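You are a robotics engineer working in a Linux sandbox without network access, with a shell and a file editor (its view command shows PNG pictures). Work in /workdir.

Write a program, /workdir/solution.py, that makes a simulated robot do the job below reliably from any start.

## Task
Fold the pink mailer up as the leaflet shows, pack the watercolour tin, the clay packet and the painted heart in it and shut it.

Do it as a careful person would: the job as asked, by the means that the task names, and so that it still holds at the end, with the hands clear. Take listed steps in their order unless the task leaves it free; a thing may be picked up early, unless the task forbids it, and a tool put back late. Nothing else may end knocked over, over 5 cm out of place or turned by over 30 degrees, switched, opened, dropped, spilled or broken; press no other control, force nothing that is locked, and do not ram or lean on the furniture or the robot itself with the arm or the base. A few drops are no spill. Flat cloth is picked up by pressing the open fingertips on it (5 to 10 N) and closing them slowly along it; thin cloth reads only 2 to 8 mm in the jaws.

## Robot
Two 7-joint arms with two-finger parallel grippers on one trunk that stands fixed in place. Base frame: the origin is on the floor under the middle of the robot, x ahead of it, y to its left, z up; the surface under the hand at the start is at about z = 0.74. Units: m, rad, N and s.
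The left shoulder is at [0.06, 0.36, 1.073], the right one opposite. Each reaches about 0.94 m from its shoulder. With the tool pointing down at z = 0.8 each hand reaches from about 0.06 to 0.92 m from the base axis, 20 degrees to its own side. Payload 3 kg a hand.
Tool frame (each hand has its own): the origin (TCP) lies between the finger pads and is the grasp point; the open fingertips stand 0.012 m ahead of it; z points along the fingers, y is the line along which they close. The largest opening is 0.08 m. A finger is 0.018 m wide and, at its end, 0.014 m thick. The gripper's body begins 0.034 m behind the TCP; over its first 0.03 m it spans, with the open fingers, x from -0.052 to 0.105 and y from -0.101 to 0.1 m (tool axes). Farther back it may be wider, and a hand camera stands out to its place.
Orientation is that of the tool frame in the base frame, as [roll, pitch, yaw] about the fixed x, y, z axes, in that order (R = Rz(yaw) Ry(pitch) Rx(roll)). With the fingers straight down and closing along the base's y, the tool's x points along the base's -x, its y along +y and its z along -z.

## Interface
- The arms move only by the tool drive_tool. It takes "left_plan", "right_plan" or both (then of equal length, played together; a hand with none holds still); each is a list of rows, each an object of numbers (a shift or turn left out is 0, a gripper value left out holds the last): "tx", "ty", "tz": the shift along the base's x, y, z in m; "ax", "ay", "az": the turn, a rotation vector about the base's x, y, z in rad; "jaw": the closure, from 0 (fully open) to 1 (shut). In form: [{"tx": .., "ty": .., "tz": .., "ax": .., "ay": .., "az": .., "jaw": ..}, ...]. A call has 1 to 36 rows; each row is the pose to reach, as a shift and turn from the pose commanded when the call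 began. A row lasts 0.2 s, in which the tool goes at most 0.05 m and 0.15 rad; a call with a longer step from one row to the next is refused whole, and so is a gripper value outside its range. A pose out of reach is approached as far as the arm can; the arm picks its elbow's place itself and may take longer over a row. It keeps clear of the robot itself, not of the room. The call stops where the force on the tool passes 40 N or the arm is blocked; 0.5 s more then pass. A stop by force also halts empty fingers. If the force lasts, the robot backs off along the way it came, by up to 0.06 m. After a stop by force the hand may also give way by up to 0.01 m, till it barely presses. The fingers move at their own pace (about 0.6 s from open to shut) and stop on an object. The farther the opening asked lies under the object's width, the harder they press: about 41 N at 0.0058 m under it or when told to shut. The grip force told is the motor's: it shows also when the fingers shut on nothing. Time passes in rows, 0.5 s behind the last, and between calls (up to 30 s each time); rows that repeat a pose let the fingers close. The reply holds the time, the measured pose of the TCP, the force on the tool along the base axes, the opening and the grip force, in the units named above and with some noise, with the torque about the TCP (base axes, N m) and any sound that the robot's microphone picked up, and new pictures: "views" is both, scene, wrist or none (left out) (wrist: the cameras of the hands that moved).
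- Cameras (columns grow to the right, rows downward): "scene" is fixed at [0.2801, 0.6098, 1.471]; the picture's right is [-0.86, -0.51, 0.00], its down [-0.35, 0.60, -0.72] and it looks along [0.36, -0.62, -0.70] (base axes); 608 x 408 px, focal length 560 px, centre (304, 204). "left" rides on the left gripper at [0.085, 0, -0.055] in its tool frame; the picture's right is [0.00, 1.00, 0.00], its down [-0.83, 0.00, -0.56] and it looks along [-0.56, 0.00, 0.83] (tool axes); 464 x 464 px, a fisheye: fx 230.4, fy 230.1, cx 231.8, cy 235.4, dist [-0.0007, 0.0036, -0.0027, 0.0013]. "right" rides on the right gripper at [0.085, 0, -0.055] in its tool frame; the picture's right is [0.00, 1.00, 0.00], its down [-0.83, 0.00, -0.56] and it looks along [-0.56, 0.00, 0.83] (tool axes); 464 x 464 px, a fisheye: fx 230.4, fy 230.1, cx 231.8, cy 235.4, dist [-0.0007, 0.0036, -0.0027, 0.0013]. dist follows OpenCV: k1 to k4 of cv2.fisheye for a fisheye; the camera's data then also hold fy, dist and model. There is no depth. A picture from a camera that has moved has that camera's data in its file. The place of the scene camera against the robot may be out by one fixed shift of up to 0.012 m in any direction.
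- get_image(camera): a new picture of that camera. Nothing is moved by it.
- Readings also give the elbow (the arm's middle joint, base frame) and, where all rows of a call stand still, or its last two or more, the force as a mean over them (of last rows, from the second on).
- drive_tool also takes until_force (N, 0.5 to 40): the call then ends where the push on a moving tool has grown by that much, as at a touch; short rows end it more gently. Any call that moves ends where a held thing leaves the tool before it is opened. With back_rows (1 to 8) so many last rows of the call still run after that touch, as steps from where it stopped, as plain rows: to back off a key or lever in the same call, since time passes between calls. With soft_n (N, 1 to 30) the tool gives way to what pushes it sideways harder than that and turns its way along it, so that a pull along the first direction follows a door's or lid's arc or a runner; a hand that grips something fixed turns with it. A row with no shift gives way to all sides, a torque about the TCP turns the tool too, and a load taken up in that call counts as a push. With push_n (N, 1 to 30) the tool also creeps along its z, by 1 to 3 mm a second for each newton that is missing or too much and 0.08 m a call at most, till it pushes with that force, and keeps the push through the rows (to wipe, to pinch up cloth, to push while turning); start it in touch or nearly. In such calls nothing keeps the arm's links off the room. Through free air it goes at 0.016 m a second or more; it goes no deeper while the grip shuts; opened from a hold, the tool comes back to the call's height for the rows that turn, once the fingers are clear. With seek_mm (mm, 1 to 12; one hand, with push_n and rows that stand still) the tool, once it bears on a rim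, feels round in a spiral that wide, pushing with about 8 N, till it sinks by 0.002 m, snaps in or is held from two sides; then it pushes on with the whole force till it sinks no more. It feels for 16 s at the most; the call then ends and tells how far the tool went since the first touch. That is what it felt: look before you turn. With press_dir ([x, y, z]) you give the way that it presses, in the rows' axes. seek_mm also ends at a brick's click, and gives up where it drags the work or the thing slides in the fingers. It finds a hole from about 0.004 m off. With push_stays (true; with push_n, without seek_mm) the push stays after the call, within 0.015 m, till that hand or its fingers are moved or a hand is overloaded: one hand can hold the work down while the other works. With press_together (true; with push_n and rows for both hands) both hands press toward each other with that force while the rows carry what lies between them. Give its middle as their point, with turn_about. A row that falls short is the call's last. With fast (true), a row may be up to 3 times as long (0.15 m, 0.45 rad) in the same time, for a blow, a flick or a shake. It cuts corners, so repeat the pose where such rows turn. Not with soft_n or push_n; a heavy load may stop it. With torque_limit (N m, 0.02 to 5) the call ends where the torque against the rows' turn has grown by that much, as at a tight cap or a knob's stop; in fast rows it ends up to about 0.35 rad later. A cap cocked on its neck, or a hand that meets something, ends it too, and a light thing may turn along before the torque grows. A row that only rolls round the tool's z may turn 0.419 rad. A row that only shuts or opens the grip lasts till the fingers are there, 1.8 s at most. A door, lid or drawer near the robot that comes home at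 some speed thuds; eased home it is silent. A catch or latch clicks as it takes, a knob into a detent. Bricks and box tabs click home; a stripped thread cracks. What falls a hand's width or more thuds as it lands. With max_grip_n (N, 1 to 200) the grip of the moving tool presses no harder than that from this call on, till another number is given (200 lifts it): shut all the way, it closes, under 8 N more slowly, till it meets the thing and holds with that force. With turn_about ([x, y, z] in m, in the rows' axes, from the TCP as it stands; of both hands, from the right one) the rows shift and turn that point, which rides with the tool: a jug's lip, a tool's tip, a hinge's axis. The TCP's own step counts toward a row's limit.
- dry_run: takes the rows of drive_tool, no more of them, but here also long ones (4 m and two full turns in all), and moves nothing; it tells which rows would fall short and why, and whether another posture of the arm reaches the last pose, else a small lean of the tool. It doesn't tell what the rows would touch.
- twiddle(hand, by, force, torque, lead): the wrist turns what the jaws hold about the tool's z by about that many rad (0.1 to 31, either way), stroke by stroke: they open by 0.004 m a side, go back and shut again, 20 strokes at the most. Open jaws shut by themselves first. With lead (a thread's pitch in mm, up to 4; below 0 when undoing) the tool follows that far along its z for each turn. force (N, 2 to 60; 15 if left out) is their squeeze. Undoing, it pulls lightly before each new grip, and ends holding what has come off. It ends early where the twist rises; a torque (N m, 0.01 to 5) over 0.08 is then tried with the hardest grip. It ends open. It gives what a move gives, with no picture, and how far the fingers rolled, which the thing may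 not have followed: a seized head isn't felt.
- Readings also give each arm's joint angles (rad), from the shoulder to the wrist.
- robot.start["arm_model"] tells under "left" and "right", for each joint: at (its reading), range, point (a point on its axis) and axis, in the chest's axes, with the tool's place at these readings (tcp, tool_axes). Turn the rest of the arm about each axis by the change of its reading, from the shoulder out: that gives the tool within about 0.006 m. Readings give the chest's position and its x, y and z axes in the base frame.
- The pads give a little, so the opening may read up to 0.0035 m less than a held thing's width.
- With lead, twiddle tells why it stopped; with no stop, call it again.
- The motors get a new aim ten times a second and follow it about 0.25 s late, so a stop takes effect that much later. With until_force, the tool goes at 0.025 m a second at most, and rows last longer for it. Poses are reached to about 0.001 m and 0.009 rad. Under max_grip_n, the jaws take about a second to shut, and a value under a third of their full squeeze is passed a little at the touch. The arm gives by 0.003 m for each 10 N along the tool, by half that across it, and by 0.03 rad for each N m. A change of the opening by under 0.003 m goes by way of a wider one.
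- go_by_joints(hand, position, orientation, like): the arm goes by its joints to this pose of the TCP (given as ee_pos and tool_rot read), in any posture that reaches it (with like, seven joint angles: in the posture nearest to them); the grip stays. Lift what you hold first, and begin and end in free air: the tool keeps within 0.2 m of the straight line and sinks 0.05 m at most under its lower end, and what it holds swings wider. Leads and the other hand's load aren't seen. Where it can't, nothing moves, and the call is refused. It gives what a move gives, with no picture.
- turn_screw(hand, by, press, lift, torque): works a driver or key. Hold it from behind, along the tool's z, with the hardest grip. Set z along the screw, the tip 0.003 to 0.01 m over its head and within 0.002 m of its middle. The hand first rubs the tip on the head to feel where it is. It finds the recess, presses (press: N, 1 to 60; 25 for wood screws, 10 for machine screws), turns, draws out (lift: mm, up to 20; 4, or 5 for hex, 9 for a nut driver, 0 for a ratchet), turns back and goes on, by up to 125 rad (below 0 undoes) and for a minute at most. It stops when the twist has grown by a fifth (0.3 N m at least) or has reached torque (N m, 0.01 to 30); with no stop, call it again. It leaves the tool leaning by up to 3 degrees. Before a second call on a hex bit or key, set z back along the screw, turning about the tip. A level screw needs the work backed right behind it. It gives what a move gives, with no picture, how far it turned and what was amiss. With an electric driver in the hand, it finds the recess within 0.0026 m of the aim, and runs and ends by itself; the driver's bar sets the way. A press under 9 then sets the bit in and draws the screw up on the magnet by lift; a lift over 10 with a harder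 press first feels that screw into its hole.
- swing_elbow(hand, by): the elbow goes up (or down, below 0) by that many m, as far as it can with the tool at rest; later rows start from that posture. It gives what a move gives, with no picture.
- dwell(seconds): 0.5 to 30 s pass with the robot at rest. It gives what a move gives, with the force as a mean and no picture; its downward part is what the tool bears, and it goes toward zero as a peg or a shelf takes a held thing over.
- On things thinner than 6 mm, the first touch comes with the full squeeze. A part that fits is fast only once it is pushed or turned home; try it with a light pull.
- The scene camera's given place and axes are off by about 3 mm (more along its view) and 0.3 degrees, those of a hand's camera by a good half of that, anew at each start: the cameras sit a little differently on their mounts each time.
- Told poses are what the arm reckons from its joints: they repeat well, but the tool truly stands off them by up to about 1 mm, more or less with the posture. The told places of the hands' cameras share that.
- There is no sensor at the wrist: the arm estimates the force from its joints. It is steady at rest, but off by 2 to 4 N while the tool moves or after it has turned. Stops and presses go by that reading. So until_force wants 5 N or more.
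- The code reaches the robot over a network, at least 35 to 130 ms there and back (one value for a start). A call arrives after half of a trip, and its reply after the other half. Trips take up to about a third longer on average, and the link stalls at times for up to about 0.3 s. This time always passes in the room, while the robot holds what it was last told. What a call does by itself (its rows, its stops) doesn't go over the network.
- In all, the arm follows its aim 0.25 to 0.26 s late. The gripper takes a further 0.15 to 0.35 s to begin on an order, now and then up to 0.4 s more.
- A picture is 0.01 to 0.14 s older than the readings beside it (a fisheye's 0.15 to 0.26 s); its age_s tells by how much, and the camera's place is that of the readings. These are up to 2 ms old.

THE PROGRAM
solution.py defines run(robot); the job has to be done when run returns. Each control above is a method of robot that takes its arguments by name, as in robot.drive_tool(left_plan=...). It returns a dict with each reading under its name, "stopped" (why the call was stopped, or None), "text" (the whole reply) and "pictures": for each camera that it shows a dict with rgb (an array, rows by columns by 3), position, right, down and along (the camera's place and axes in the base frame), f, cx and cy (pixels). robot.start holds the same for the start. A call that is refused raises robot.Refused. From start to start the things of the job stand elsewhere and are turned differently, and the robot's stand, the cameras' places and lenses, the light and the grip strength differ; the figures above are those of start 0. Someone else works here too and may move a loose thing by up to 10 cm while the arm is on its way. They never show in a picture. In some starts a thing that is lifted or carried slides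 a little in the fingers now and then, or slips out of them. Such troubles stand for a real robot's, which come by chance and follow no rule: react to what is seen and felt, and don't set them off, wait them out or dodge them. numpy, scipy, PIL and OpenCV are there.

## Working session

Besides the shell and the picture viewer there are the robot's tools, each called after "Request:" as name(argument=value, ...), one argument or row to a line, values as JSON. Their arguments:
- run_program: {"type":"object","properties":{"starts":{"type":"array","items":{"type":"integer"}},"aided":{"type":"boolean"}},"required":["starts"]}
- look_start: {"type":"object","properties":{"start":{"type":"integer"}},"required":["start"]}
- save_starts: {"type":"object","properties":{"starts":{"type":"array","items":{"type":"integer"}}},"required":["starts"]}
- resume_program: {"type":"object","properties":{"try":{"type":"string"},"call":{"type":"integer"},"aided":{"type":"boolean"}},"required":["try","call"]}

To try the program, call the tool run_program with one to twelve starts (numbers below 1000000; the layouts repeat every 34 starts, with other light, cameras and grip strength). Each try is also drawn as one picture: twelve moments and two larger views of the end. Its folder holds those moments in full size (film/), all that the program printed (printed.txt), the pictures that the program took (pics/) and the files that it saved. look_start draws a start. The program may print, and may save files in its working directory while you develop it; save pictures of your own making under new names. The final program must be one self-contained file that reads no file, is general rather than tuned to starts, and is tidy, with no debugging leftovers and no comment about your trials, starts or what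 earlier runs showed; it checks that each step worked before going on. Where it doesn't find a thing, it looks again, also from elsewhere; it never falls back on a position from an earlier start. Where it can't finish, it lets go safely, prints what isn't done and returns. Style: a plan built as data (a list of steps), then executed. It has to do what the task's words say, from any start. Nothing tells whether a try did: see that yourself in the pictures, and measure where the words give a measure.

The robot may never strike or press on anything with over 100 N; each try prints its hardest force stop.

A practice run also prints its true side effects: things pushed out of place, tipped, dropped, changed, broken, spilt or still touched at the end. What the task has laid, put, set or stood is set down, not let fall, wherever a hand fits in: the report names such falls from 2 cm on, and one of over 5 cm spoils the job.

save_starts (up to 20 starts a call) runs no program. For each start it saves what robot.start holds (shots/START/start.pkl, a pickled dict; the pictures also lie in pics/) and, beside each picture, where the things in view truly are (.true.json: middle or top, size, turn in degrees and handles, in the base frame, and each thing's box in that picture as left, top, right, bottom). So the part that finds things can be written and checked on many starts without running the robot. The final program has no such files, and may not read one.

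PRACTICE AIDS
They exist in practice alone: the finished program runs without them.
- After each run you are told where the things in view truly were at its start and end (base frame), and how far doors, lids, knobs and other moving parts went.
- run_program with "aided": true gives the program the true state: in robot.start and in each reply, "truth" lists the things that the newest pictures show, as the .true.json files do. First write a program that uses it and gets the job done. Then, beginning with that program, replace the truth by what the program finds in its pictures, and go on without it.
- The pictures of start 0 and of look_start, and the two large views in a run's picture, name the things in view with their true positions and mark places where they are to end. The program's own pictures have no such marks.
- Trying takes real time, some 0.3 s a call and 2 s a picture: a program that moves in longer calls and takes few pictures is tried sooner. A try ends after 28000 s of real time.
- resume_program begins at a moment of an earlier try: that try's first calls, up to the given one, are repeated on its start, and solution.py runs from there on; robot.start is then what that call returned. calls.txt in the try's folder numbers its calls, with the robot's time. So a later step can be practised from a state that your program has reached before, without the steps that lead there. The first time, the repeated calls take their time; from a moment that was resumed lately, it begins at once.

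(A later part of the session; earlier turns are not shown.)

Request:
run_program(
  starts=[129,136,137,138,139,140,141,142,143,144,145,146],
  aided=true,
)

```text
start 129: the program ran to its end; ended at 649 s after 324 calls; force stops 0; side effects: none; picture: runs/058_start129/film.png
truly, at the start (base frame, m): pink mailer middle [0.563, 0.175, 0.741], turned -90.0 degrees; watercolour tin middle [0.637, -0.148, 0.754], turned -78.0 degrees; pink mailer inside top [0.567, 0.175, 0.743], turned -90.0 degrees; clay packet middle [0.553, -0.161, 0.754], turned -87.0 degrees; painted heart middle [0.468, -0.173, 0.754], turned -72.0 degrees; pink mailer front wall middle [0.478, 0.175, 0.741], turned to 0.0 degrees (shut 90.0, open 0.0); pink mailer left front ear middle [0.479, 0.284, 0.741], turned to -0.0 degrees (shut 90.0, open 0.0); pink mailer left outer wall middle [0.563, 0.295, 0.741], turned to -0.0 degrees (shut 90.0, open 0.0); pink mailer left wall top middle [0.563, 0.33, 0.741], turned to 0.0 degrees (shut 90.0, open 0.0); pink mailer right front ear middle [0.479, 0.066, 0.741], turned to -0.0 degrees (shut 90.0, open 0.0); pink mailer left inner wall middle [0.563, 0.364, 0.741], turned to 0.0 degrees (shut 90.0, open 0.0); pink mailer back wall middle [0.649, 0.175, 0.741], turned to -0.0 degrees (shut 90.0, open 0.0); pink mailer left back ear middle [0.647, 0.284, 0.741], turned to 0.0 degrees (shut 90.0, open 0.0); pink mailer right outer wall middle [0.563, 0.055, 0.741], turned to -0.0 degrees (shut 90.0, open 0.0); pink mailer right wall top middle [0.563, 0.02, 0.741], turned to 0.0 degrees (shut 90.0, open 0.0); pink mailer right back ear middle [0.647, 0.066, 0.741], turned to 0.0 degrees (shut 90.0, open 0.0)
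truly, at the end (base frame, m): pink mailer middle [0.482, 0.195, 0.741], turned -88.0 degrees; pink mailer right wall top middle [0.485, 0.109, 0.805], turned to 89.2 degrees (shut 90.0, open 0.0); pink mailer left wall top middle [0.48, 0.28, 0.805], turned to 89.3 degrees (shut 90.0, open 0.0); pink mailer right outer wall middle [0.485, 0.106, 0.773], turned to 89.6 degrees (shut 90.0, open 0.0); pink mailer left outer wall middle [0.48, 0.283, 0.773], turned to 89.6 degrees (shut 90.0, open 0.0); pink mailer right inner wall middle [0.485, 0.113, 0.774], turned to 90.2 degrees (shut 90.0, open 0.0); pink mailer left inner wall middle [0.48, 0.276, 0.774], turned to 90.0 degrees (shut 90.0, open 0.0); gift board middle [0.553, -0.161, 0.743], turned -82.0 degrees; pink mailer lid middle [0.483, 0.195, 0.802], turned to 91.3 degrees (shut 90.0, open 0.0); pink mailer tuck flap middle [0.431, 0.193, 0.772], turned to 88.2 degrees (shut 90.0, open 0.0); pink mailer front wall middle [0.427, 0.193, 0.773], turned to 86.9 degrees (shut 90.0, open 0.0); yellow napkin middle [0.808, 0.581, 0.764], its own corners [[0.841, 0.567, 0.744], [0.88, 0.504, 0.751], [0.726, 0.631, 0.741], [0.82, 0.646, 0.74]], 21% lying open
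truly, parts that move: pink mailer front wall turns from 90 (shut) to 0 (open) degrees: 0 at the start, 0 to 140 on the way, 86.9 at the end; pink mailer left front ear turns from 90 (shut) to 0 (open) degrees: -0 at the start, -7.2 to 127.8 on the way, 89.4 at the end; pink mailer left outer wall turns from 90 (shut) to 0 (open) degrees: -0 at the start, -0.2 to 90.4 on the way, 89.6 at the end; pink mailer left wall top turns from 90 (shut) to 0 (open) degrees: 0 at the start, -0.5 to 94.2 on the way, 89.3 at the end; pink mailer right front ear turns from 90 (shut) to 0 (open) degrees: -0 at the start, -7.2 to 129.1 on the way, 89.4 at the end; pink mailer left inner wall turns from 90 (shut) to 0 (open) degrees: 0 at the start, 0 to 105.4 on the way, 90 at the end; pink mailer back wall turns from 90 (shut) to 0 (open) degrees: -0 at the start, -0 to 91.2 on the way, 91.2 at the end; pink mailer left back ear turns from 90 (shut) to 0 (open) degrees: 0 at the start, -1.4 to 124.7 on the way, 89.5 at the end

start 136: the program ran to its end; ended at 636 s after 315 calls; force stops 0; side effects: none; picture: runs/058_start136/film.png
truly, at the start (base frame, m): pink mailer middle [0.563, 0.075, 0.741], turned -90.0 degrees; watercolour tin middle [0.635, -0.308, 0.754], turned -91.0 degrees; pink mailer inside top [0.567, 0.075, 0.743], turned -90.0 degrees; clay packet middle [0.55, -0.301, 0.754], turned -100.0 degrees; painted heart middle [0.465, -0.294, 0.754], turned -85.0 degrees; pink mailer left outer wall middle [0.563, 0.195, 0.741], turned to -0.0 degrees (shut 90.0, open 0.0); pink mailer left wall top middle [0.563, 0.23, 0.741], turned to 0.0 degrees (shut 90.0, open 0.0); pink mailer left front ear middle [0.479, 0.184, 0.741],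 turned to -0.0 degrees (shut 90.0, open 0.0); pink mailer left back ear middle [0.647, 0.184, 0.741], turned to 0.0 degrees (shut 90.0, open 0.0); pink mailer left inner wall middle [0.563, 0.264, 0.741], turned to 0.0 degrees (shut 90.0, open 0.0); pink mailer front wall middle [0.478, 0.075, 0.741], turned to 0.0 degrees (shut 90.0, open 0.0); gift board middle [0.55, -0.301, 0.743], turned -95.0 degrees; pink mailer back wall middle [0.649, 0.075, 0.741], turned to -0.0 degrees (shut 90.0, open 0.0); pink mailer left lid wing middle [0.733, 0.175, 0.741], turned to 0.0 degrees (shut 90.0, open 0.0); pink mailer lid middle [0.732, 0.075, 0.741], turned to -0.0 degrees (shut 90.0, open 0.0); pink mailer right outer wall middle [0.563, -0.045, 0.741], turned to -0.0 degrees (shut 90.0, open 0.0)
truly, at the end (base frame, m): pink mailer middle [0.478, 0.115, 0.741], turned -90.0 degrees; pink mailer right wall top middle [0.478, 0.03, 0.805], turned to 88.4 degrees (shut 90.0, open 0.0); pink mailer left wall top middle [0.477, 0.2, 0.805], turned to 89.5 degrees (shut 90.0, open 0.0); pink mailer right outer wall middle [0.478, 0.027, 0.773], turned to 89.6 degrees (shut 90.0, open 0.0); pink mailer left outer wall middle [0.477, 0.204, 0.773], turned to 89.6 degrees (shut 90.0, open 0.0); pink mailer right inner wall middle [0.478, 0.034, 0.774], turned to 90.9 degrees (shut 90.0, open 0.0); pink mailer left inner wall middle [0.477, 0.196, 0.774], turned to 89.8 degrees (shut 90.0, open 0.0); pink mailer lid middle [0.478, 0.115, 0.802], turned to 91.3 degrees (shut 90.0, open 0.0); gift board middle [0.55, -0.301, 0.743], turned -95.0 degrees; pink mailer tuck flap middle [0.426, 0.115, 0.772], turned to 88.2 degrees (shut 90.0, open 0.0); pink mailer front wall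 middle [0.422, 0.115, 0.773], turned to 86.3 degrees (shut 90.0, open 0.0); yellow napkin middle [0.808, 0.481, 0.764], its own corners [[0.841, 0.467, 0.744], [0.88, 0.404, 0.751], [0.726, 0.531, 0.741], [0.82, 0.546, 0.74]], 21% lying open
truly, parts that move: pink mailer left outer wall turns from 90 (shut) to 0 (open) degrees: -0 at the start, -0 to 90.4 on the way, 89.6 at the end; pink mailer left wall top turns from 90 (shut) to 0 (open) degrees: 0 at the start, -0.6 to 98.4 on the way, 89.5 at the end; pink mailer left front ear turns from 90 (shut) to 0 (open) degrees: -0 at the start, -6.5 to 132 on the way, 89.4 at the end; pink mailer left back ear turns from 90 (shut) to 0 (open) degrees: 0 at the start, -1.4 to 128.7 on the way, 89.5 at the end; pink mailer left inner wall turns from 90 (shut) to 0 (open) degrees: 0 at the start, 0 to 108.4 on the way, 89.8 at the end; pink mailer front wall turns from 90 (shut) to 0 (open) degrees: 0 at the start, 0 to 139.3 on the way, 86.3 at the end; pink mailer back wall turns from 90 (shut) to 0 (open) degrees: -0 at the start, -0 to 91.2 on the way, 91.2 at the end; pink mailer left lid wing turns from 90 (shut) to 0 (open) degrees: 0 at the start, -0.1 to 131.9 on the way, 89 at the end

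start 137: the program ran to its end; ended at 640 s after 322 calls; force stops 0; side effects: none; picture: runs/058_start137/film.png
truly, at the start (base frame, m): pink mailer middle [0.643, 0.204, 0.741], turned -91.0 degrees; watercolour tin middle [0.735, -0.188, 0.754], turned -88.0 degrees; pink mailer inside top [0.647, 0.204, 0.743], turned -91.0 degrees; clay packet middle [0.65, -0.186, 0.754], turned -97.0 degrees; painted heart middle [0.564, -0.184, 0.754], turned -82.0 degrees; pink mailer front wall middle [0.558, 0.206, 0.741], turned to 0.0 degrees (shut 90.0, open 0.0); pink mailer left front ear middle [0.561, 0.314, 0.741], turned to -0.0 degrees (shut 90.0, open 0.0); gift board middle [0.65, -0.186, 0.743], turned -92.0 degrees; pink mailer left outer wall middle [0.645, 0.324, 0.741], turned to -0.0 degrees (shut 90.0, open 0.0); pink mailer right front ear middle [0.557, 0.097, 0.741], turned to -0.0 degrees (shut 90.0, open 0.0); pink mailer left wall top middle [0.646, 0.359, 0.741], turned to 0.0 degrees (shut 90.0, open 0.0); pink mailer left inner wall middle [0.647, 0.393, 0.741], turned to 0.0 degrees (shut 90.0, open 0.0); pink mailer right outer wall middle [0.641, 0.084, 0.741], turned to -0.0 degrees (shut 90.0, open 0.0); pink mailer back wall middle [0.729, 0.202, 0.741], turned to -0.0 degrees (shut 90.0, open 0.0); pink mailer left back ear middle [0.729, 0.311, 0.741], turned to 0.0 degrees (shut 90.0, open 0.0); pink mailer right wall top middle [0.64, 0.049, 0.741], turned to 0.0 degrees (shut 90.0, open 0.0)
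truly, at the end (base frame, m): pink mailer left wall top middle [0.549, 0.229, 0.805], turned to 89.4 degrees (shut 90.0, open 0.0); pink mailer right wall top middle [0.546, 0.059, 0.805], turned to 89.7 degrees (shut 90.0, open 0.0); pink mailer left outer wall middle [0.549, 0.233, 0.773], turned to 89.6 degrees (shut 90.0, open 0.0); pink mailer right outer wall middle [0.546, 0.056, 0.773], turned to 89.6 degrees (shut 90.0, open 0.0); pink mailer left lid wing middle [0.55, 0.221, 0.779], turned to 89.0 degrees (shut 90.0, open 0.0); pink mailer left inner wall middle [0.549, 0.225, 0.774], turned to 89.9 degrees (shut 90.0, open 0.0); pink mailer right inner wall middle [0.546, 0.063, 0.774], turned to 89.6 degrees (shut 90.0, open 0.0); gift board middle [0.65, -0.186, 0.743], turned -92.0 degrees; pink mailer lid middle [0.548, 0.144, 0.802], turned to 91.3 degrees (shut 90.0, open 0.0); pink mailer front wall middle [0.492, 0.145, 0.773], turned to 86.6 degrees (shut 90.0, open 0.0); pink mailer back wall middle [0.601, 0.143, 0.773], turned to 91.2 degrees (shut 90.0, open 0.0)
truly, parts that move: pink mailer front wall turns from 90 (shut) to 0 (open) degrees: 0 at the start, 0 to 139.3 on the way, 86.6 at the end; pink mailer left front ear turns from 90 (shut) to 0 (open) degrees: -0 at the start, -6.4 to 128.4 on the way, 89.4 at the end; pink mailer left outer wall turns from 90 (shut) to 0 (open) degrees: -0 at the start, -0 to 90.4 on the way, 89.6 at the end; pink mailer right front ear turns from 90 (shut) to 0 (open) degrees: -0 at the start, -6.4 to 130.4 on the way, 89.4 at the end; pink mailer left wall top turns from 90 (shut) to 0 (open) degrees: 0 at the start, -0.6 to 94.7 on the way, 89.4 at the end; pink mailer left inner wall turns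 from 90 (shut) to 0 (open) degrees: 0 at the start, 0 to 107.8 on the way, 89.9 at the end; pink mailer right outer wall turns from 90 (shut) to 0 (open) degrees: -0 at the start, -0 to 90.4 on the way, 89.6 at the end; pink mailer back wall turns from 90 (shut) to 0 (open) degrees: -0 at the start, -0 to 91.2 on the way, 91.2 at the end

start 138: the program ran to its end; ended at 625 s after 316 calls; force stops 0; side effects: none; picture: runs/058_start138/film.png
truly, at the start (base frame, m): pink mailer middle [0.567, 0.205, 0.741], turned -94.0 degrees; watercolour tin middle [0.683, -0.214, 0.754], turned -85.0 degrees; pink mailer inside top [0.571, 0.204, 0.743], turned -94.0 degrees; clay packet middle [0.598, -0.216, 0.754], turned -94.0 degrees; painted heart middle [0.512, -0.218, 0.754], turned -79.0 degrees; gift board middle [0.598, -0.216, 0.743], turned -89.0 degrees; pink mailer back wall middle [0.652, 0.198, 0.741], turned to -0.0 degrees (shut 90.0, open 0.0); pink mailer left outer wall middle [0.576, 0.324, 0.741], turned to -0.0 degrees (shut 90.0, open 0.0); pink mailer left back ear middle [0.659, 0.307, 0.741], turned to 0.0 degrees (shut 90.0, open 0.0); pink mailer front wall middle [0.482, 0.211, 0.741], turned to 0.0 degrees (shut 90.0, open 0.0); pink mailer left wall top middle [0.579, 0.359, 0.741], turned to 0.0 degrees (shut 90.0, open 0.0); pink mailer left front ear middle [0.491, 0.32, 0.741], turned to -0.0 degrees (shut 90.0, open 0.0); pink mailer right outer wall middle [0.558, 0.085, 0.741], turned to -0.0 degrees (shut 90.0, open 0.0); pink mailer lid middle [0.736, 0.192, 0.741], turned to -0.0 degrees (shut 90.0, open 0.0); pink mailer right back ear middle [0.643, 0.09, 0.741], turned to 0.0 degrees (shut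 90.0, open 0.0); pink mailer left inner wall middle [0.581, 0.393, 0.741], turned to 0.0 degrees (shut 90.0, open 0.0)
truly, at the end (base frame, m): pink mailer right wall top middle [0.499, 0.077, 0.805], turned to 88.7 degrees (shut 90.0, open 0.0); pink mailer left wall top middle [0.497, 0.248, 0.805], turned to 88.9 degrees (shut 90.0, open 0.0); pink mailer right outer wall middle [0.499, 0.074, 0.773], turned to 89.6 degrees (shut 90.0, open 0.0); pink mailer left outer wall middle [0.497, 0.251, 0.773], turned to 89.6 degrees (shut 90.0, open 0.0); pink mailer right inner wall middle [0.499, 0.081, 0.774], turned to 90.7 degrees (shut 90.0, open 0.0); pink mailer left inner wall middle [0.497, 0.244, 0.774], turned to 90.4 degrees (shut 90.0, open 0.0); pink mailer lid middle [0.498, 0.163, 0.802], turned to 91.3 degrees (shut 90.0, open 0.0); gift board middle [0.598, -0.216, 0.743], turned -89.0 degrees; pink mailer front wall middle [0.442, 0.162, 0.773], turned to 86.6 degrees (shut 90.0, open 0.0); pink mailer tuck flap middle [0.446, 0.162, 0.772], turned to 88.2 degrees (shut 90.0, open 0.0)
truly, parts that move: pink mailer back wall turns from 90 (shut) to 0 (open) degrees: -0 at the start, -0 to 91.2 on the way, 91.2 at the end; pink mailer left outer wall turns from 90 (shut) to 0 (open) degrees: -0 at the start, -0.1 to 90.4 on the way, 89.6 at the end; pink mailer left back ear turns from 90 (shut) to 0 (open) degrees: 0 at the start, -1.4 to 124.2 on the way, 89.5 at the end; pink mailer front wall turns from 90 (shut) to 0 (open) degrees: 0 at the start, 0 to 138.8 on the way, 86.6 at the end; pink mailer left wall top turns from 90 (shut) to 0 (open) degrees: 0 at the start, -0.5 to 91.7 on the way, 88.9 at the end; pink mailer left front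 ear turns from 90 (shut) to 0 (open) degrees: -0 at the start, -5.7 to 129.6 on the way, 89.4 at the end; pink mailer right outer wall turns from 90 (shut) to 0 (open) degrees: -0 at the start, -0.1 to 90.4 on the way, 89.6 at the end; pink mailer lid turns from 90 (shut) to 0 (open) degrees: -0 at the start, -4.6 to 91.3 on the way, 91.3 at the end

start 139: the program ran to its end; ended at 634 s after 317 calls; force stops 0; side effects: none; picture: runs/058_start139/film.png
truly, at the start (base frame, m): pink mailer middle [0.529, 0.211, 0.741], turned -85.0 degrees; watercolour tin middle [0.63, -0.186, 0.754], turned -91.0 degrees; pink mailer inside top [0.533, 0.212, 0.743], turned -85.0 degrees; clay packet middle [0.545, -0.179, 0.754], turned -100.0 degrees; painted heart middle [0.459, -0.172, 0.754], turned -85.0 degrees; pink mailer back wall middle [0.614, 0.218, 0.741], turned to -0.0 degrees (shut 90.0, open 0.0); pink mailer lid middle [0.698, 0.225, 0.741], turned to -0.0 degrees (shut 90.0, open 0.0); pink mailer left lid wing middle [0.69, 0.325, 0.741], turned to 0.0 degrees (shut 90.0, open 0.0); pink mailer left back ear middle [0.604, 0.326, 0.741], turned to 0.0 degrees (shut 90.0, open 0.0); pink mailer right lid wing middle [0.706, 0.125, 0.741], turned to 0.0 degrees (shut 90.0, open 0.0); pink mailer tuck flap middle [0.778, 0.231, 0.741], turned to -0.0 degrees (shut 90.0, open 0.0); pink mailer right back ear middle [0.621, 0.11, 0.741], turned to 0.0 degrees (shut 90.0, open 0.0); pink mailer left outer wall middle [0.519, 0.331, 0.741], turned to -0.0 degrees (shut 90.0, open 0.0); pink mailer right outer wall middle [0.538, 0.092, 0.741], turned to -0.0 degrees (shut 90.0, open 0.0); pink mailer left wall top middle [0.517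, 0.366, 0.741], turned to 0.0 degrees (shut 90.0, open 0.0); gift board middle [0.545, -0.179, 0.743], turned -95.0 degrees
truly, at the end (base frame, m): pink mailer right wall top middle [0.483, 0.12, 0.805], turned to 88.4 degrees (shut 90.0, open 0.0); pink mailer left wall top middle [0.484, 0.291, 0.805], turned to 88.6 degrees (shut 90.0, open 0.0); pink mailer right outer wall middle [0.483, 0.117, 0.773], turned to 89.6 degrees (shut 90.0, open 0.0); pink mailer left outer wall middle [0.484, 0.294, 0.773], turned to 89.6 degrees (shut 90.0, open 0.0); pink mailer right inner wall middle [0.483, 0.124, 0.774], turned to 90.9 degrees (shut 90.0, open 0.0); pink mailer left inner wall middle [0.484, 0.287, 0.774], turned to 90.7 degrees (shut 90.0, open 0.0); gift board middle [0.545, -0.179, 0.743], turned -95.0 degrees; pink mailer lid middle [0.484, 0.206, 0.802], turned to 91.3 degrees (shut 90.0, open 0.0); pink mailer front wall middle [0.428, 0.206, 0.773], turned to 86.7 degrees (shut 90.0, open 0.0); yellow napkin middle [0.808, 0.581, 0.764], its own corners [[0.841, 0.567, 0.744], [0.88, 0.504, 0.751], [0.726, 0.631, 0.741], [0.82, 0.646, 0.74]], 21% lying open
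truly, parts that move: pink mailer back wall turns from 90 (shut) to 0 (open) degrees: -0 at the start, -0 to 91.2 on the way, 91.2 at the end; pink mailer lid turns from 90 (shut) to 0 (open) degrees: -0 at the start, -3.4 to 91.3 on the way, 91.3 at the end; pink mailer left lid wing turns from 90 (shut) to 0 (open) degrees: 0 at the start, -0.2 to 126.9 on the way, 89 at the end; pink mailer left back ear turns from 90 (shut) to 0 (open) degrees: 0 at the start, -1.4 to 121.3 on the way, 89.5 at the end; pink mailer right lid wing turns from 90 (shut) to 0 (open) degrees: 0 at the start, 0 to 131.3 on the way, 89 at the end; pink mailer tuck flap turns from 90 (shut) to 0 (open) degrees: -0 at the start, -0 to 135.2 on the way, 88.2 at the end; pink mailer right back ear turns from 90 (shut) to 0 (open) degrees: 0 at the start, -1.5 to 129.9 on the way, 89.5 at the end; pink mailer left outer wall turns from 90 (shut) to 0 (open) degrees: -0 at the start, -0 to 90.4 on the way, 89.6 at the end

start 140: the program ran to its end; ended at 689 s after 348 calls; force stops 0; side effects: none; picture: runs/058_start140/film.png
truly, at the start (base frame, m): pink mailer middle [0.563, 0.075, 0.741], turned -90.0 degrees; watercolour tin middle [0.652, -0.256, 0.754], turned -87.0 degrees; pink mailer inside top [0.567, 0.075, 0.743], turned -90.0 degrees; clay packet middle [0.567, -0.254, 0.754], turned -96.0 degrees; painted heart middle [0.482, -0.253, 0.754], turned -81.0 degrees; pink mailer left outer wall middle [0.563, 0.195, 0.741], turned to -0.0 degrees (shut 90.0, open 0.0); pink mailer left wall top middle [0.563, 0.23, 0.741], turned to 0.0 degrees (shut 90.0, open 0.0); pink mailer left back ear middle [0.647, 0.184, 0.741], turned to 0.0 degrees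 (shut 90.0, open 0.0); pink mailer left front ear middle [0.479, 0.184, 0.741], turned to -0.0 degrees (shut 90.0, open 0.0); pink mailer back wall middle [0.649, 0.075, 0.741], turned to -0.0 degrees (shut 90.0, open 0.0); pink mailer front wall middle [0.478, 0.075, 0.741], turned to 0.0 degrees (shut 90.0, open 0.0); pink mailer left inner wall middle [0.563, 0.264, 0.741], turned to 0.0 degrees (shut 90.0, open 0.0); gift board middle [0.567, -0.254, 0.743], turned -91.0 degrees; tallest stem middle [0.555, -0.658, 0.827], turned -90.0 degrees; flower centre middle [0.497, -0.585, 0.747], turned 0.0 degrees; flower centre middle [0.551, -0.585, 0.747], turned 0.0 degrees
truly, at the end (base frame, m): pink mailer middle [0.479, 0.121, 0.741], turned -91.0 degrees; pink mailer right wall top middle [0.478, 0.036, 0.805], turned to 88.7 degrees (shut 90.0, open 0.0); pink mailer left wall top middle [0.48, 0.206, 0.805], turned to 89.3 degrees (shut 90.0, open 0.0); pink mailer right outer wall middle [0.478, 0.032, 0.773], turned to 89.6 degrees (shut 90.0, open 0.0); pink mailer left outer wall middle [0.48, 0.209, 0.773], turned to 89.6 degrees (shut 90.0, open 0.0); pink mailer right inner wall middle [0.478, 0.039, 0.774], turned to 90.6 degrees (shut 90.0, open 0.0); pink mailer left inner wall middle [0.48, 0.202, 0.774], turned to 90.1 degrees (shut 90.0, open 0.0); gift board middle [0.567, -0.254, 0.743], turned -91.0 degrees; pink mailer lid middle [0.479, 0.121, 0.802], turned to 91.3 degrees (shut 90.0, open 0.0); pink mailer front wall middle [0.423, 0.121, 0.773], turned to 86.7 degrees (shut 90.0, open 0.0); yellow napkin middle [0.808, 0.481, 0.764], its own corners [[0.841, 0.467, 0.744], [0.88, 0.404, 0.751], [0.726, 0.531, 0.741], [0.82, 0.546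, 0.74]], 21% lying open
truly, parts that move: pink mailer left outer wall turns from 90 (shut) to 0 (open) degrees: -0 at the start, -0.1 to 90.4 on the way, 89.6 at the end; pink mailer left wall top turns from 90 (shut) to 0 (open) degrees: 0 at the start, -0.6 to 94.8 on the way, 89.3 at the end; pink mailer left back ear turns from 90 (shut) to 0 (open) degrees: 0 at the start, -1.4 to 126.2 on the way, 89.4 at the end; pink mailer left front ear turns from 90 (shut) to 0 (open) degrees: -0 at the start, -9 to 127 on the way, 89.4 at the end; pink mailer back wall turns from 90 (shut) to 0 (open) degrees: -0 at the start, -0 to 91.2 on the way, 91.2 at the end; pink mailer front wall turns from 90 (shut) to 0 (open) degrees: 0 at the start, 0 to 140.8 on the way, 86.7 at the end; pink mailer left inner wall turns from 90 (shut) to 0 (open) degrees: 0 at the start, 0 to 101.5 on the way, 90.1 at the end; pink mailer right inner wall turns from 90 (shut) to 0 (open) degrees: 0 at the start, 0 to 109.9 on the way, 90.6 at the end

start 141: the program ran to its end; ended at 638 s after 327 calls; force stops 0; side effects: none; picture: runs/058_start141/film.png
truly, at the start (base frame, m): pink mailer middle [0.608, 0.107, 0.741], turned -88.0 degrees; watercolour tin middle [0.735, -0.303, 0.754], turned -81.0 degrees; pink mailer inside top [0.612, 0.107, 0.743], turned -88.0 degrees; clay packet middle [0.65, -0.31, 0.754], turned -90.0 degrees; painted heart middle [0.565, -0.317, 0.754], turned -75.0 degrees; pink mailer front wall middle [0.523, 0.104, 0.741], turned to 0.0 degrees (shut 90.0, open 0.0); pink mailer right front ear middle [0.527, -0.004, 0.741], turned to -0.0 degrees (shut 90.0, open 0.0); pink mailer left front ear middle [0.521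, 0.213, 0.741], turned to -0.0 degrees (shut 90.0, open 0.0); pink mailer right outer wall middle [0.612, -0.013, 0.741], turned to -0.0 degrees (shut 90.0, open 0.0); pink mailer left outer wall middle [0.605, 0.227, 0.741], turned to -0.0 degrees (shut 90.0, open 0.0); pink mailer right wall top middle [0.613, -0.048, 0.741], turned to 0.0 degrees (shut 90.0, open 0.0); pink mailer back wall middle [0.694, 0.109, 0.741], turned to -0.0 degrees (shut 90.0, open 0.0); gift board middle [0.65, -0.31, 0.743], turned -85.0 degrees; pink mailer left wall top middle [0.604, 0.262, 0.741], turned to 0.0 degrees (shut 90.0, open 0.0); pink mailer right back ear middle [0.696, 0.001, 0.741], turned to 0.0 degrees (shut 90.0, open 0.0); pink mailer right inner wall middle [0.614, -0.082, 0.741], turned to 0.0 degrees (shut 90.0, open 0.0)
truly, at the end (base frame, m): pink mailer right wall top middle [0.546, 0.035, 0.805], turned to 89.2 degrees (shut 90.0, open 0.0); pink mailer left wall top middle [0.551, 0.206, 0.805], turned to 89.0 degrees (shut 90.0, open 0.0); pink mailer right outer wall middle [0.546, 0.032, 0.773], turned to 89.6 degrees (shut 90.0, open 0.0); pink mailer left outer wall middle [0.551, 0.209, 0.773], turned to 89.6 degrees (shut 90.0, open 0.0); pink mailer left lid wing middle [0.552, 0.198, 0.779], turned to 89.0 degrees (shut 90.0, open 0.0); pink mailer right inner wall middle [0.546, 0.039, 0.774], turned to 90.1 degrees (shut 90.0, open 0.0); pink mailer lid middle [0.549, 0.12, 0.802], turned to 91.3 degrees (shut 90.0, open 0.0); pink mailer front wall middle [0.493, 0.122, 0.773], turned to 86.7 degrees (shut 90.0, open 0.0); pink mailer back wall middle [0.602, 0.119, 0.773], turned to 91.2 degrees (shut 90.0, open 0.0); gift board middle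 [0.65, -0.31, 0.743], turned -85.0 degrees; yellow napkin middle [0.908, 0.481, 0.764], its own corners [[0.941, 0.467, 0.744], [0.98, 0.404, 0.751], [0.826, 0.531, 0.741], [0.92, 0.546, 0.74]], 21% lying open
truly, parts that move: pink mailer front wall turns from 90 (shut) to 0 (open) degrees: 0 at the start, 0 to 139.8 on the way, 86.7 at the end; pink mailer right front ear turns from 90 (shut) to 0 (open) degrees: -0 at the start, -6.9 to 130.3 on the way, 89.4 at the end; pink mailer left front ear turns from 90 (shut) to 0 (open) degrees: -0 at the start, -6.9 to 128 on the way, 89.4 at the end; pink mailer right outer wall turns from 90 (shut) to 0 (open) degrees: -0 at the start, -0.1 to 90.4 on the way, 89.6 at the end; pink mailer left outer wall turns from 90 (shut) to 0 (open) degrees: -0 at the start, -0.1 to 90.4 on the way, 89.6 at the end; pink mailer right wall top turns from 90 (shut) to 0 (open) degrees: 0 at the start, -0.6 to 97.2 on the way, 89.2 at the end; pink mailer back wall turns from 90 (shut) to 0 (open) degrees: -0 at the start, -0 to 91.2 on the way, 91.2 at the end; pink mailer left wall top turns from 90 (shut) to 0 (open) degrees: 0 at the start, -0.5 to 93 on the way, 89 at the end

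start 142: the program ran to its end; ended at 667 s after 324 calls; force stops 0; side effects: none; picture: runs/058_start142/film.png
truly, at the start (base frame, m): pink mailer middle [0.622, 0.159, 0.741], turned -83.0 degrees; watercolour tin middle [0.736, -0.222, 0.754], turned -90.0 degrees; pink mailer inside top [0.626, 0.159, 0.743], turned -83.0 degrees; clay packet middle [0.651, -0.216, 0.754], turned -99.0 degrees; painted heart middle [0.565, -0.21, 0.754], turned -84.0 degrees; pink mailer left front ear middle [0.524, 0.256, 0.741], turned to -0.0 degrees (shut 90.0, open 0.0); pink mailer left outer wall middle [0.606, 0.278, 0.741], turned to -0.0 degrees (shut 90.0, open 0.0); pink mailer front wall middle [0.537, 0.148, 0.741], turned to 0.0 degrees (shut 90.0, open 0.0); pink mailer left wall top middle [0.602, 0.312, 0.741], turned to 0.0 degrees (shut 90.0, open 0.0); pink mailer left inner wall middle [0.597, 0.346, 0.741], turned to 0.0 degrees (shut 90.0, open 0.0); pink mailer left back ear middle [0.691, 0.277, 0.741], turned to 0.0 degrees (shut 90.0, open 0.0); gift board middle [0.651, -0.216, 0.743], turned -94.0 degrees; pink mailer back wall middle [0.707, 0.17, 0.741], turned to -0.0 degrees (shut 90.0, open 0.0); pink mailer right front ear middle [0.552, 0.04, 0.741], turned to -0.0 degrees (shut 90.0, open 0.0); pink mailer right outer wall middle [0.637, 0.04, 0.741], turned to -0.0 degrees (shut 90.0, open 0.0); pink mailer left lid wing middle [0.777, 0.28, 0.741], turned to 0.0 degrees (shut 90.0, open 0.0)
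truly, at the end (base frame, m): pink mailer right wall top middle [0.558, 0.055, 0.805], turned to 88.2 degrees (shut 90.0, open 0.0); pink mailer left wall top middle [0.555, 0.226, 0.805], turned to 89.0 degrees (shut 90.0, open 0.0); pink mailer right outer wall middle [0.558, 0.052, 0.773], turned to 89.6 degrees (shut 90.0, open 0.0); pink mailer left outer wall middle [0.555, 0.229, 0.773], turned to 89.6 degrees (shut 90.0, open 0.0); pink mailer right inner wall middle [0.558, 0.059, 0.774], turned to 91.2 degrees (shut 90.0, open 0.0); pink mailer left inner wall middle [0.555, 0.222, 0.774], turned to 90.3 degrees (shut 90.0, open 0.0); gift board middle [0.651, -0.216, 0.743], turned -94.0 degrees; pink mailer lid middle [0.557, 0.141, 0.802], turned to 91.3 degrees (shut 90.0, open 0.0); pink mailer front wall middle [0.501, 0.14, 0.773], turned to 86.7 degrees (shut 90.0, open 0.0); yellow napkin middle [0.908, 0.531, 0.764], its own corners [[0.941, 0.517, 0.744], [0.98, 0.454, 0.751], [0.826, 0.581, 0.741], [0.92, 0.596, 0.74]], 21% lying open
truly, parts that move: pink mailer left front ear turns from 90 (shut) to 0 (open) degrees: -0 at the start, -5.9 to 127.9 on the way, 89.4 at the end; pink mailer left outer wall turns from 90 (shut) to 0 (open) degrees: -0 at the start, -0 to 90.4 on the way, 89.6 at the end; pink mailer front wall turns from 90 (shut) to 0 (open) degrees: 0 at the start, 0 to 138.9 on the way, 86.7 at the end; pink mailer left wall top turns from 90 (shut) to 0 (open) degrees: 0 at the start, -0.5 to 91.4 on the way, 89 at the end; pink mailer left inner wall turns from 90 (shut) to 0 (open) degrees: 0 at the start, 0 to 109.5 on the way, 90.3 at the end; pink mailer left back ear turns from 90 (shut) to 0 (open) degrees: 0 at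 the start, -1.2 to 124.1 on the way, 89.5 at the end; pink mailer back wall turns from 90 (shut) to 0 (open) degrees: -0 at the start, -0 to 91.2 on the way, 91.2 at the end; pink mailer right front ear turns from 90 (shut) to 0 (open) degrees: -0 at the start, -5.9 to 132 on the way, 89.4 at the end

start 143: the program ran to its end; ended at 712 s after 349 calls; force stops 1, the hardest at 40 N; side effects: none; picture: runs/058_start143/film.png
truly, at the start (base frame, m): pink mailer middle [0.611, 0.209, 0.741], turned -92.0 degrees; watercolour tin middle [0.727, -0.196, 0.754], turned -84.0 degrees; pink mailer inside top [0.615, 0.209, 0.743], turned -92.0 degrees; clay packet middle [0.642, -0.199, 0.754], turned -93.0 degrees; painted heart middle [0.556, -0.202, 0.754], turned -78.0 degrees; gift board middle [0.642, -0.199, 0.743], turned -88.0 degrees; pink mailer front wall middle [0.526, 0.212, 0.741], turned to 0.0 degrees (shut 90.0, open 0.0); pink mailer left front ear middle [0.531, 0.321, 0.741], turned to -0.0 degrees (shut 90.0, open 0.0); pink mailer right front ear middle [0.523, 0.104, 0.741], turned to -0.0 degrees (shut 90.0, open 0.0); pink mailer right inner wall middle [0.604, 0.02, 0.741], turned to 0.0 degrees (shut 90.0, open 0.0); pink mailer left outer wall middle [0.615, 0.329, 0.741], turned to -0.0 degrees (shut 90.0, open 0.0); flower centre middle [0.543, -0.485, 0.747], turned 0.0 degrees; flower centre middle [0.597, -0.485, 0.747], turned 0.0 degrees; pink mailer left wall top middle [0.616, 0.364, 0.741], turned to 0.0 degrees (shut 90.0, open 0.0); flower centre middle [0.651, -0.485, 0.747], turned 0.0 degrees; pink mailer right outer wall middle [0.606, 0.089, 0.741], turned to -0.0 degrees (shut 90.0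, open 0.0)
truly, at the end (base frame, m): pink mailer right wall top middle [0.566, 0.05, 0.805], turned to 87.6 degrees (shut 90.0, open 0.0); pink mailer left wall top middle [0.551, 0.22, 0.805], turned to 88.1 degrees (shut 90.0, open 0.0); pink mailer right outer wall middle [0.566, 0.047, 0.773], turned to 89.6 degrees (shut 90.0, open 0.0); pink mailer left outer wall middle [0.551, 0.223, 0.773], turned to 89.6 degrees (shut 90.0, open 0.0); pink mailer right inner wall middle [0.566, 0.054, 0.774], turned to 91.7 degrees (shut 90.0, open 0.0); pink mailer left inner wall middle [0.552, 0.216, 0.774], turned to 91.2 degrees (shut 90.0, open 0.0); gift board middle [0.642, -0.199, 0.743], turned -88.0 degrees; pink mailer lid middle [0.559, 0.135, 0.802], turned to 91.3 degrees (shut 90.0, open 0.0); pink mailer front wall middle [0.503, 0.13, 0.773], turned to 86.3 degrees (shut 90.0, open 0.0); pink mailer back wall middle [0.612, 0.14, 0.773], turned to 91.2 degrees (shut 90.0, open 0.0)
truly, parts that move: pink mailer front wall turns from 90 (shut) to 0 (open) degrees: 0 at the start, 0 to 140.7 on the way, 86.3 at the end; pink mailer left front ear turns from 90 (shut) to 0 (open) degrees: -0 at the start, -8.8 to 127 on the way, 89.4 at the end; pink mailer right front ear turns from 90 (shut) to 0 (open) degrees: -0 at the start, -8.8 to 129.4 on the way, 89.4 at the end; pink mailer right inner wall turns from 90 (shut) to 0 (open) degrees: 0 at the start, 0 to 114.1 on the way, 91.7 at the end; pink mailer left outer wall turns from 90 (shut) to 0 (open) degrees: -0 at the start, -0 to 90.4 on the way, 89.6 at the end; pink mailer left wall top turns from 90 (shut) to 0 (open) degrees: 0 at the start, -0.6 to 90.9 on the way, 88.1 at the end; pink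 mailer right outer wall turns from 90 (shut) to 0 (open) degrees: -0 at the start, -0.1 to 90.4 on the way, 89.6 at the end; pink mailer left inner wall turns from 90 (shut) to 0 (open) degrees: 0 at the start, 0 to 110.4 on the way, 91.2 at the end

start 144: the program ran to its end; ended at 696 s after 344 calls; force stops 1, the hardest at 40 N; side effects: none; picture: runs/058_start144/film.png
truly, at the start (base frame, m): pink mailer middle [0.563, 0.125, 0.741], turned -90.0 degrees; watercolour tin middle [0.639, -0.167, 0.754], turned -71.0 degrees; pink mailer inside top [0.567, 0.125, 0.743], turned -90.0 degrees; clay packet middle [0.556, -0.189, 0.754], turned -80.0 degrees; painted heart middle [0.474, -0.21, 0.754], turned -65.0 degrees; pink mailer back wall middle [0.649, 0.125, 0.741], turned to -0.0 degrees (shut 90.0, open 0.0); pink mailer left back ear middle [0.647, 0.234, 0.741], turned to 0.0 degrees (shut 90.0, open 0.0); pink mailer left outer wall middle [0.563, 0.245, 0.741], turned to -0.0 degrees (shut 90.0, open 0.0); pink mailer left wall top middle [0.563, 0.28, 0.741], turned to 0.0 degrees (shut 90.0, open 0.0); pink mailer lid middle [0.732, 0.125, 0.741], turned to -0.0 degrees (shut 90.0, open 0.0); pink mailer left lid wing middle [0.733, 0.225, 0.741], turned to 0.0 degrees (shut 90.0, open 0.0); pink mailer front wall middle [0.478, 0.125, 0.741], turned to 0.0 degrees (shut 90.0, open 0.0); pink mailer left front ear middle [0.479, 0.234, 0.741], turned to -0.0 degrees (shut 90.0, open 0.0); pink mailer right back ear middle [0.647, 0.016, 0.741], turned to 0.0 degrees (shut 90.0, open 0.0); pink mailer left inner wall middle [0.563, 0.314, 0.741], turned to 0.0 degrees (shut 90.0, open 0.0); gift board middle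 [0.556, -0.189, 0.743], turned -75.0 degrees
truly, at the end (base frame, m): pink mailer left wall top middle [0.489, 0.287, 0.805], turned to 88.9 degrees (shut 90.0, open 0.0); pink mailer right wall top middle [0.484, 0.117, 0.805], turned to 88.6 degrees (shut 90.0, open 0.0); pink mailer left outer wall middle [0.489, 0.291, 0.773], turned to 89.6 degrees (shut 90.0, open 0.0); pink mailer right outer wall middle [0.484, 0.114, 0.773], turned to 89.6 degrees (shut 90.0, open 0.0); pink mailer left inner wall middle [0.489, 0.284, 0.774], turned to 90.5 degrees (shut 90.0, open 0.0); pink mailer right inner wall middle [0.484, 0.121, 0.774], turned to 90.8 degrees (shut 90.0, open 0.0); pink mailer lid middle [0.487, 0.202, 0.802], turned to 91.3 degrees (shut 90.0, open 0.0); gift board middle [0.556, -0.189, 0.743], turned -75.0 degrees; pink mailer tuck flap middle [0.435, 0.204, 0.772], turned to 88.2 degrees (shut 90.0, open 0.0); pink mailer front wall middle [0.431, 0.204, 0.773], turned to 86.6 degrees (shut 90.0, open 0.0); yellow napkin middle [0.808, 0.531, 0.764], its own corners [[0.841, 0.517, 0.744], [0.88, 0.454, 0.751], [0.726, 0.581, 0.741], [0.82, 0.596, 0.74]], 21% lying open
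truly, parts that move: pink mailer back wall turns from 90 (shut) to 0 (open) degrees: -0 at the start, -0 to 91.2 on the way, 85 at the end; pink mailer left back ear turns from 90 (shut) to 0 (open) degrees: 0 at the start, -1.4 to 127 on the way, 89.4 at the end; pink mailer left outer wall turns from 90 (shut) to 0 (open) degrees: -0 at the start, -0 to 90.4 on the way, 89.6 at the end; pink mailer left wall top turns from 90 (shut) to 0 (open) degrees: 0 at the start, -0.6 to 96.5 on the way, 88.9 at the end; pink mailer lid turns from 90 (shut) to 0 (open) degrees: -0 at the start, -3.9 to 91.3 on the way, 91.3 at the end; pink mailer left lid wing turns from 90 (shut) to 0 (open) degrees: 0 at the start, -0.8 to 130.9 on the way, 89 at the end; pink mailer front wall turns from 90 (shut) to 0 (open) degrees: 0 at the start, 0 to 139.8 on the way, 86.6 at the end; pink mailer left front ear turns from 90 (shut) to 0 (open) degrees: -0 at the start, -6.8 to 130.6 on the way, 89.4 at the end

start 145: the program ran to its end; ended at 629 s after 317 calls; force stops 0; side effects: none; picture: runs/058_start145/film.png
truly, at the start (base frame, m): pink mailer middle [0.528, 0.169, 0.741], turned -93.0 degrees; watercolour tin middle [0.649, -0.207, 0.754], turned -96.0 degrees; pink mailer inside top [0.532, 0.169, 0.743], turned -93.0 degrees; clay packet middle [0.566, -0.192, 0.754], turned -105.0 degrees; painted heart middle [0.481, -0.178, 0.754], turned -90.0 degrees; gift board middle [0.566, -0.192, 0.743], turned -100.0 degrees; pink mailer back wall middle [0.613, 0.165, 0.741], turned to -0.0 degrees (shut 90.0, open 0.0); pink mailer left back ear middle [0.616, 0.274, 0.741], turned to 0.0 degrees (shut 90.0, open 0.0); pink mailer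 lid middle [0.697, 0.161, 0.741], turned to -0.0 degrees (shut 90.0, open 0.0); pink mailer left lid wing middle [0.701, 0.261, 0.741], turned to 0.0 degrees (shut 90.0, open 0.0); pink mailer left outer wall middle [0.533, 0.289, 0.741], turned to -0.0 degrees (shut 90.0, open 0.0); pink mailer left wall top middle [0.534, 0.324, 0.741], turned to 0.0 degrees (shut 90.0, open 0.0); pink mailer right back ear middle [0.607, 0.056, 0.741], turned to 0.0 degrees (shut 90.0, open 0.0); pink mailer left inner wall middle [0.536, 0.358, 0.741], turned to 0.0 degrees (shut 90.0, open 0.0); pink mailer right lid wing middle [0.693, 0.061, 0.741], turned to 0.0 degrees (shut 90.0, open 0.0); pink mailer tuck flap middle [0.777, 0.158, 0.741], turned to -0.0 degrees (shut 90.0, open 0.0)
truly, at the end (base frame, m): pink mailer right wall top middle [0.486, 0.112, 0.805], turned to 88.8 degrees (shut 90.0, open 0.0); pink mailer left wall top middle [0.482, 0.282, 0.805], turned to 89.4 degrees (shut 90.0, open 0.0); pink mailer right outer wall middle [0.487, 0.108, 0.773], turned to 89.6 degrees (shut 90.0, open 0.0); pink mailer left outer wall middle [0.482, 0.285, 0.773], turned to 89.6 degrees (shut 90.0, open 0.0); pink mailer right inner wall middle [0.486, 0.116, 0.774], turned to 90.6 degrees (shut 90.0, open 0.0); pink mailer left inner wall middle [0.482, 0.278, 0.774], turned to 89.9 degrees (shut 90.0, open 0.0); gift board middle [0.566, -0.192, 0.743], turned -100.0 degrees; pink mailer lid middle [0.485, 0.197, 0.802], turned to 91.3 degrees (shut 90.0, open 0.0); pink mailer tuck flap middle [0.433, 0.196, 0.772], turned to 88.2 degrees (shut 90.0, open 0.0); pink mailer front wall middle [0.429, 0.196, 0.773], turned to 86.5 degrees (shut 90.0, open 0.0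); yellow napkin middle [0.808, 0.531, 0.764], its own corners [[0.841, 0.517, 0.744], [0.88, 0.454, 0.751], [0.726, 0.581, 0.741], [0.82, 0.596, 0.74]], 21% lying open
truly, parts that move: pink mailer back wall turns from 90 (shut) to 0 (open) degrees: -0 at the start, -0 to 91.2 on the way, 91.2 at the end; pink mailer left back ear turns from 90 (shut) to 0 (open) degrees: 0 at the start, -1.4 to 126.1 on the way, 89.5 at the end; pink mailer lid turns from 90 (shut) to 0 (open) degrees: -0 at the start, -3.5 to 91.3 on the way, 91.3 at the end; pink mailer left lid wing turns from 90 (shut) to 0 (open) degrees: 0 at the start, 0 to 130.2 on the way, 89 at the end; pink mailer left outer wall turns from 90 (shut) to 0 (open) degrees: -0 at the start, -0.1 to 90.4 on the way, 89.6 at the end; pink mailer left wall top turns from 90 (shut) to 0 (open) degrees: 0 at the start, -0.5 to 92.9 on the way, 89.4 at the end; pink mailer right back ear turns from 90 (shut) to 0 (open) degrees: 0 at the start, -1.5 to 127.2 on the way, 89.5 at the end; pink mailer left inner wall turns from 90 (shut) to 0 (open) degrees: 0 at the start, 0 to 108 on the way, 89.9 at the end

start 146: the program ran to its end; ended at 703 s after 349 calls; force stops 0; side effects: none; picture: runs/058_start146/film.png
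truly, at the start (base frame, m): pink mailer middle [0.638, 0.253, 0.741], turned -86.0 degrees; watercolour tin middle [0.737, -0.113, 0.754], turned -84.0 degrees; pink mailer inside top [0.642, 0.254, 0.743], turned -86.0 degrees; clay packet middle [0.652, -0.116, 0.754], turned -93.0 degrees; painted heart middle [0.567, -0.12, 0.754], turned -78.0 degrees; pink mailer left front ear middle [0.546, 0.355, 0.741], turned to -0.0 degrees (shut 90.0, open 0.0); pink mailer left outer wall middle [0.629, 0.373, 0.741], turned to -0.0 degrees (shut 90.0, open 0.0); pink mailer left wall top middle [0.627, 0.408, 0.741], turned to 0.0 degrees (shut 90.0, open 0.0); gift board middle [0.652, -0.116, 0.743], turned -88.0 degrees; pink mailer left inner wall middle [0.624, 0.442, 0.741], turned to 0.0 degrees (shut 90.0, open 0.0); pink mailer front wall middle [0.553, 0.247, 0.741], turned to 0.0 degrees (shut 90.0, open 0.0); pink mailer left back ear middle [0.714, 0.368, 0.741], turned to 0.0 degrees (shut 90.0, open 0.0); pink mailer back wall middle [0.723, 0.26, 0.741], turned to -0.0 degrees (shut 90.0, open 0.0); pink mailer left lid wing middle [0.8, 0.366, 0.741], turned to 0.0 degrees (shut 90.0, open 0.0); pink mailer right front ear middle [0.562, 0.139, 0.741], turned to -0.0 degrees (shut 90.0, open 0.0); pink mailer right outer wall middle [0.647, 0.134, 0.741], turned to -0.0 degrees (shut 90.0, open 0.0)
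truly, at the end (base frame, m): pink mailer right wall top middle [0.575, 0.051, 0.805], turned to 88.6 degrees (shut 90.0, open 0.0); pink mailer left wall top middle [0.578, 0.222, 0.805], turned to 89.7 degrees (shut 90.0, open 0.0); pink mailer right outer wall middle [0.575, 0.048, 0.773], turned to 89.6 degrees (shut 90.0, open 0.0); pink mailer left outer wall middle [0.578, 0.225, 0.773], turned to 89.6 degrees (shut 90.0, open 0.0); gift board middle [0.652, -0.116, 0.743], turned -88.0 degrees; pink mailer right inner wall middle [0.575, 0.055, 0.774], turned to 90.7 degrees (shut 90.0, open 0.0); pink mailer left inner wall middle [0.578, 0.218, 0.774], turned to 89.7 degrees (shut 90.0, open 0.0); pink mailer lid middle [0.577, 0.137, 0.802], turned to 91.3 degrees (shut 90.0, open 0.0); pink mailer front wall middle [0.521, 0.138, 0.773], turned to 86.7 degrees (shut 90.0, open 0.0); pink mailer tuck flap middle [0.525, 0.137, 0.772], turned to 88.2 degrees (shut 90.0, open 0.0); short stem middle [0.547, -0.508, 0.807], turned -90.0 degrees; shortest stem middle [0.601, -0.508, 0.797], turned -90.0 degrees; tallest stem middle [0.655, -0.508, 0.827], turned -90.0 degrees
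truly, parts that move: pink mailer left front ear turns from 90 (shut) to 0 (open) degrees: -0 at the start, -7.9 to 129 on the way, 89.4 at the end; pink mailer left outer wall turns from 90 (shut) to 0 (open) degrees: -0 at the start, -0.1 to 90.4 on the way, 89.6 at the end; pink mailer left wall top turns from 90 (shut) to 0 (open) degrees: 0 at the start, -0.6 to 95.7 on the way, 89.7 at the end; pink mailer left inner wall turns from 90 (shut) to 0 (open) degrees: 0 at the start, 0 to 100.2 on the way, 89.7 at the end; pink mailer front wall turns from 90 (shut) to 0 (open) degrees: 0 at the start, 0 to 140.3 on the way, 86.7 at the end; pink mailer left back ear turns from 90 (shut) to 0 (open) degrees: 0 at the start, -1.2 to 128.3 on the way, 89.4 at the end; pink mailer back wall turns from 90 (shut) to 0 (open) degrees: -0 at the start, -0 to 91.2 on the way, 91.2 at the end; pink mailer left lid wing turns from 90 (shut) to 0 (open) degrees: 0 at the start, 0 to 129.6 on the way, 89 at the end
```

```bash
cd /workdir; python dev/S.py 058
```

```text
05:11
058_start129 | RT=86/90 | LT=91/90 | 12:held 0.93 4 | lid=87 | OK | 17:END 649.0
058_start136 | RT=91/89 | LT=91/90 | lid=109 | OK | 17:END 636.0
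058_start137 | RT=91/90 | LT=91/90 | 12:MOVED 259 painted heart [ -5. 116.  36.] | lid=86 | OK | 17:END 639.6
058_start138 | 7:!! 147 lock_side 880 ['stopped in row 3 (right hand): the held thing left the tool; the commanded pose is now the measured one'] | RT=84/90 | LT=91/90 | lid=85 | OK | 17:END 624.8
058_start139 | RT=91/89 | LT=82/89 | lid=99 | OK | 17:END 633.9
058_start140 | RT=91/90 | 8:!! 173 lock_side 878 ['stopped in row 3 (left hand): the held thing left the tool; the commanded pose is now the measured one'] | LT=91/90 | 11:!! 226 pack 1078 ['stopped in row 2 (right hand): the held thing left the tool; the commanded pose is now the measured one'] | 11:PRINT 226 stopped in row 2 (right hand): the held thing left the tool; the commanded pose is now the measured one | 11:box tin:2..45 @66,-378,14 | lid=86/91 | OK | 17:END 688.2
058_start141 | RT=91/90 | LT=91/90 | lid=88 | OK | 17:END 637.4
058_start142 | RT=90/89 | LT=89/90 | lid=99 | OK | 17:END 666.4
058_start143 | 7:!! 146 lock_side 880 ['stopped in row 3 (right hand): the held thing left the tool; the commanded pose is now the measured one'] | RT=90/88 | 8:!! 175 lock_side 882 ['stopped in row 6 (right hand): the force on the tool passed its limit at 40 N (the readings are from after the stop); the commanded pose is now the | 8:PRINT 175 stopped in row 6 (right hand): the force on the tool passed its limit at 40 N (the readings are from after the | 8:LI=110 LO=90 LFE=90 LT=70 LBE=90 RFE=89 RT=88 front=87 RI=91 RO=90 RBE=89 floor=2 x=572 y=183 | LT=70/50 | LT=91/89 | lid=107/91 | OK | 17:END 711.2
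058_start144 | 7:!! 148 lock_side 880 ['stopped in row 3 (right hand): the held thing left the tool; the commanded pose is now the measured one'] | RT=91/89 | 8:!! 176 lock_side 882 ['stopped in row 6 (right hand): the force on the tool passed its limit at 40 N (the readings are from after the stop); the commanded pose is now the | 8:PRINT 176 stopped in row 6 (right hand): the force on the tool passed its limit at 40 N (the readings are from after the | 8:LI=110 LO=90 LFE=90 LT=71 LBE=90 RFE=89 RT=89 RI=90 front=86 RO=90 RBE=89 x=500 y=203 | LT=70/53 | LT=91/89 | lid=97/91 | OK | 17:END 695.3
058_start145 | RT=91/90 | LT=91/90 | lid=98 | OK | 17:END 628.5
058_start146 | RT=91/89 | LT=91/90 | clay=0.74 e1 | 11:MOVED 234 clay packet [-77.  44.  37.] | 12:!! 259 pack 1078 ['stopped in row 3 (right hand): the held thing left the tool; the commanded pose is now the measured one'] | 12:PRINT 259 stopped in row 3 (right hand): the held thing left the tool; the commanded pose is now the measured one | 12:MOVED 261 painted heart [-14.  -6.   0.] | 12:box tin:27..67 clay:-11..26 @-21,-264,14 | 12:MOVED 287 painted heart [12. 54. 36.] | lid=87/91 | OK | 17:END 703.0
```

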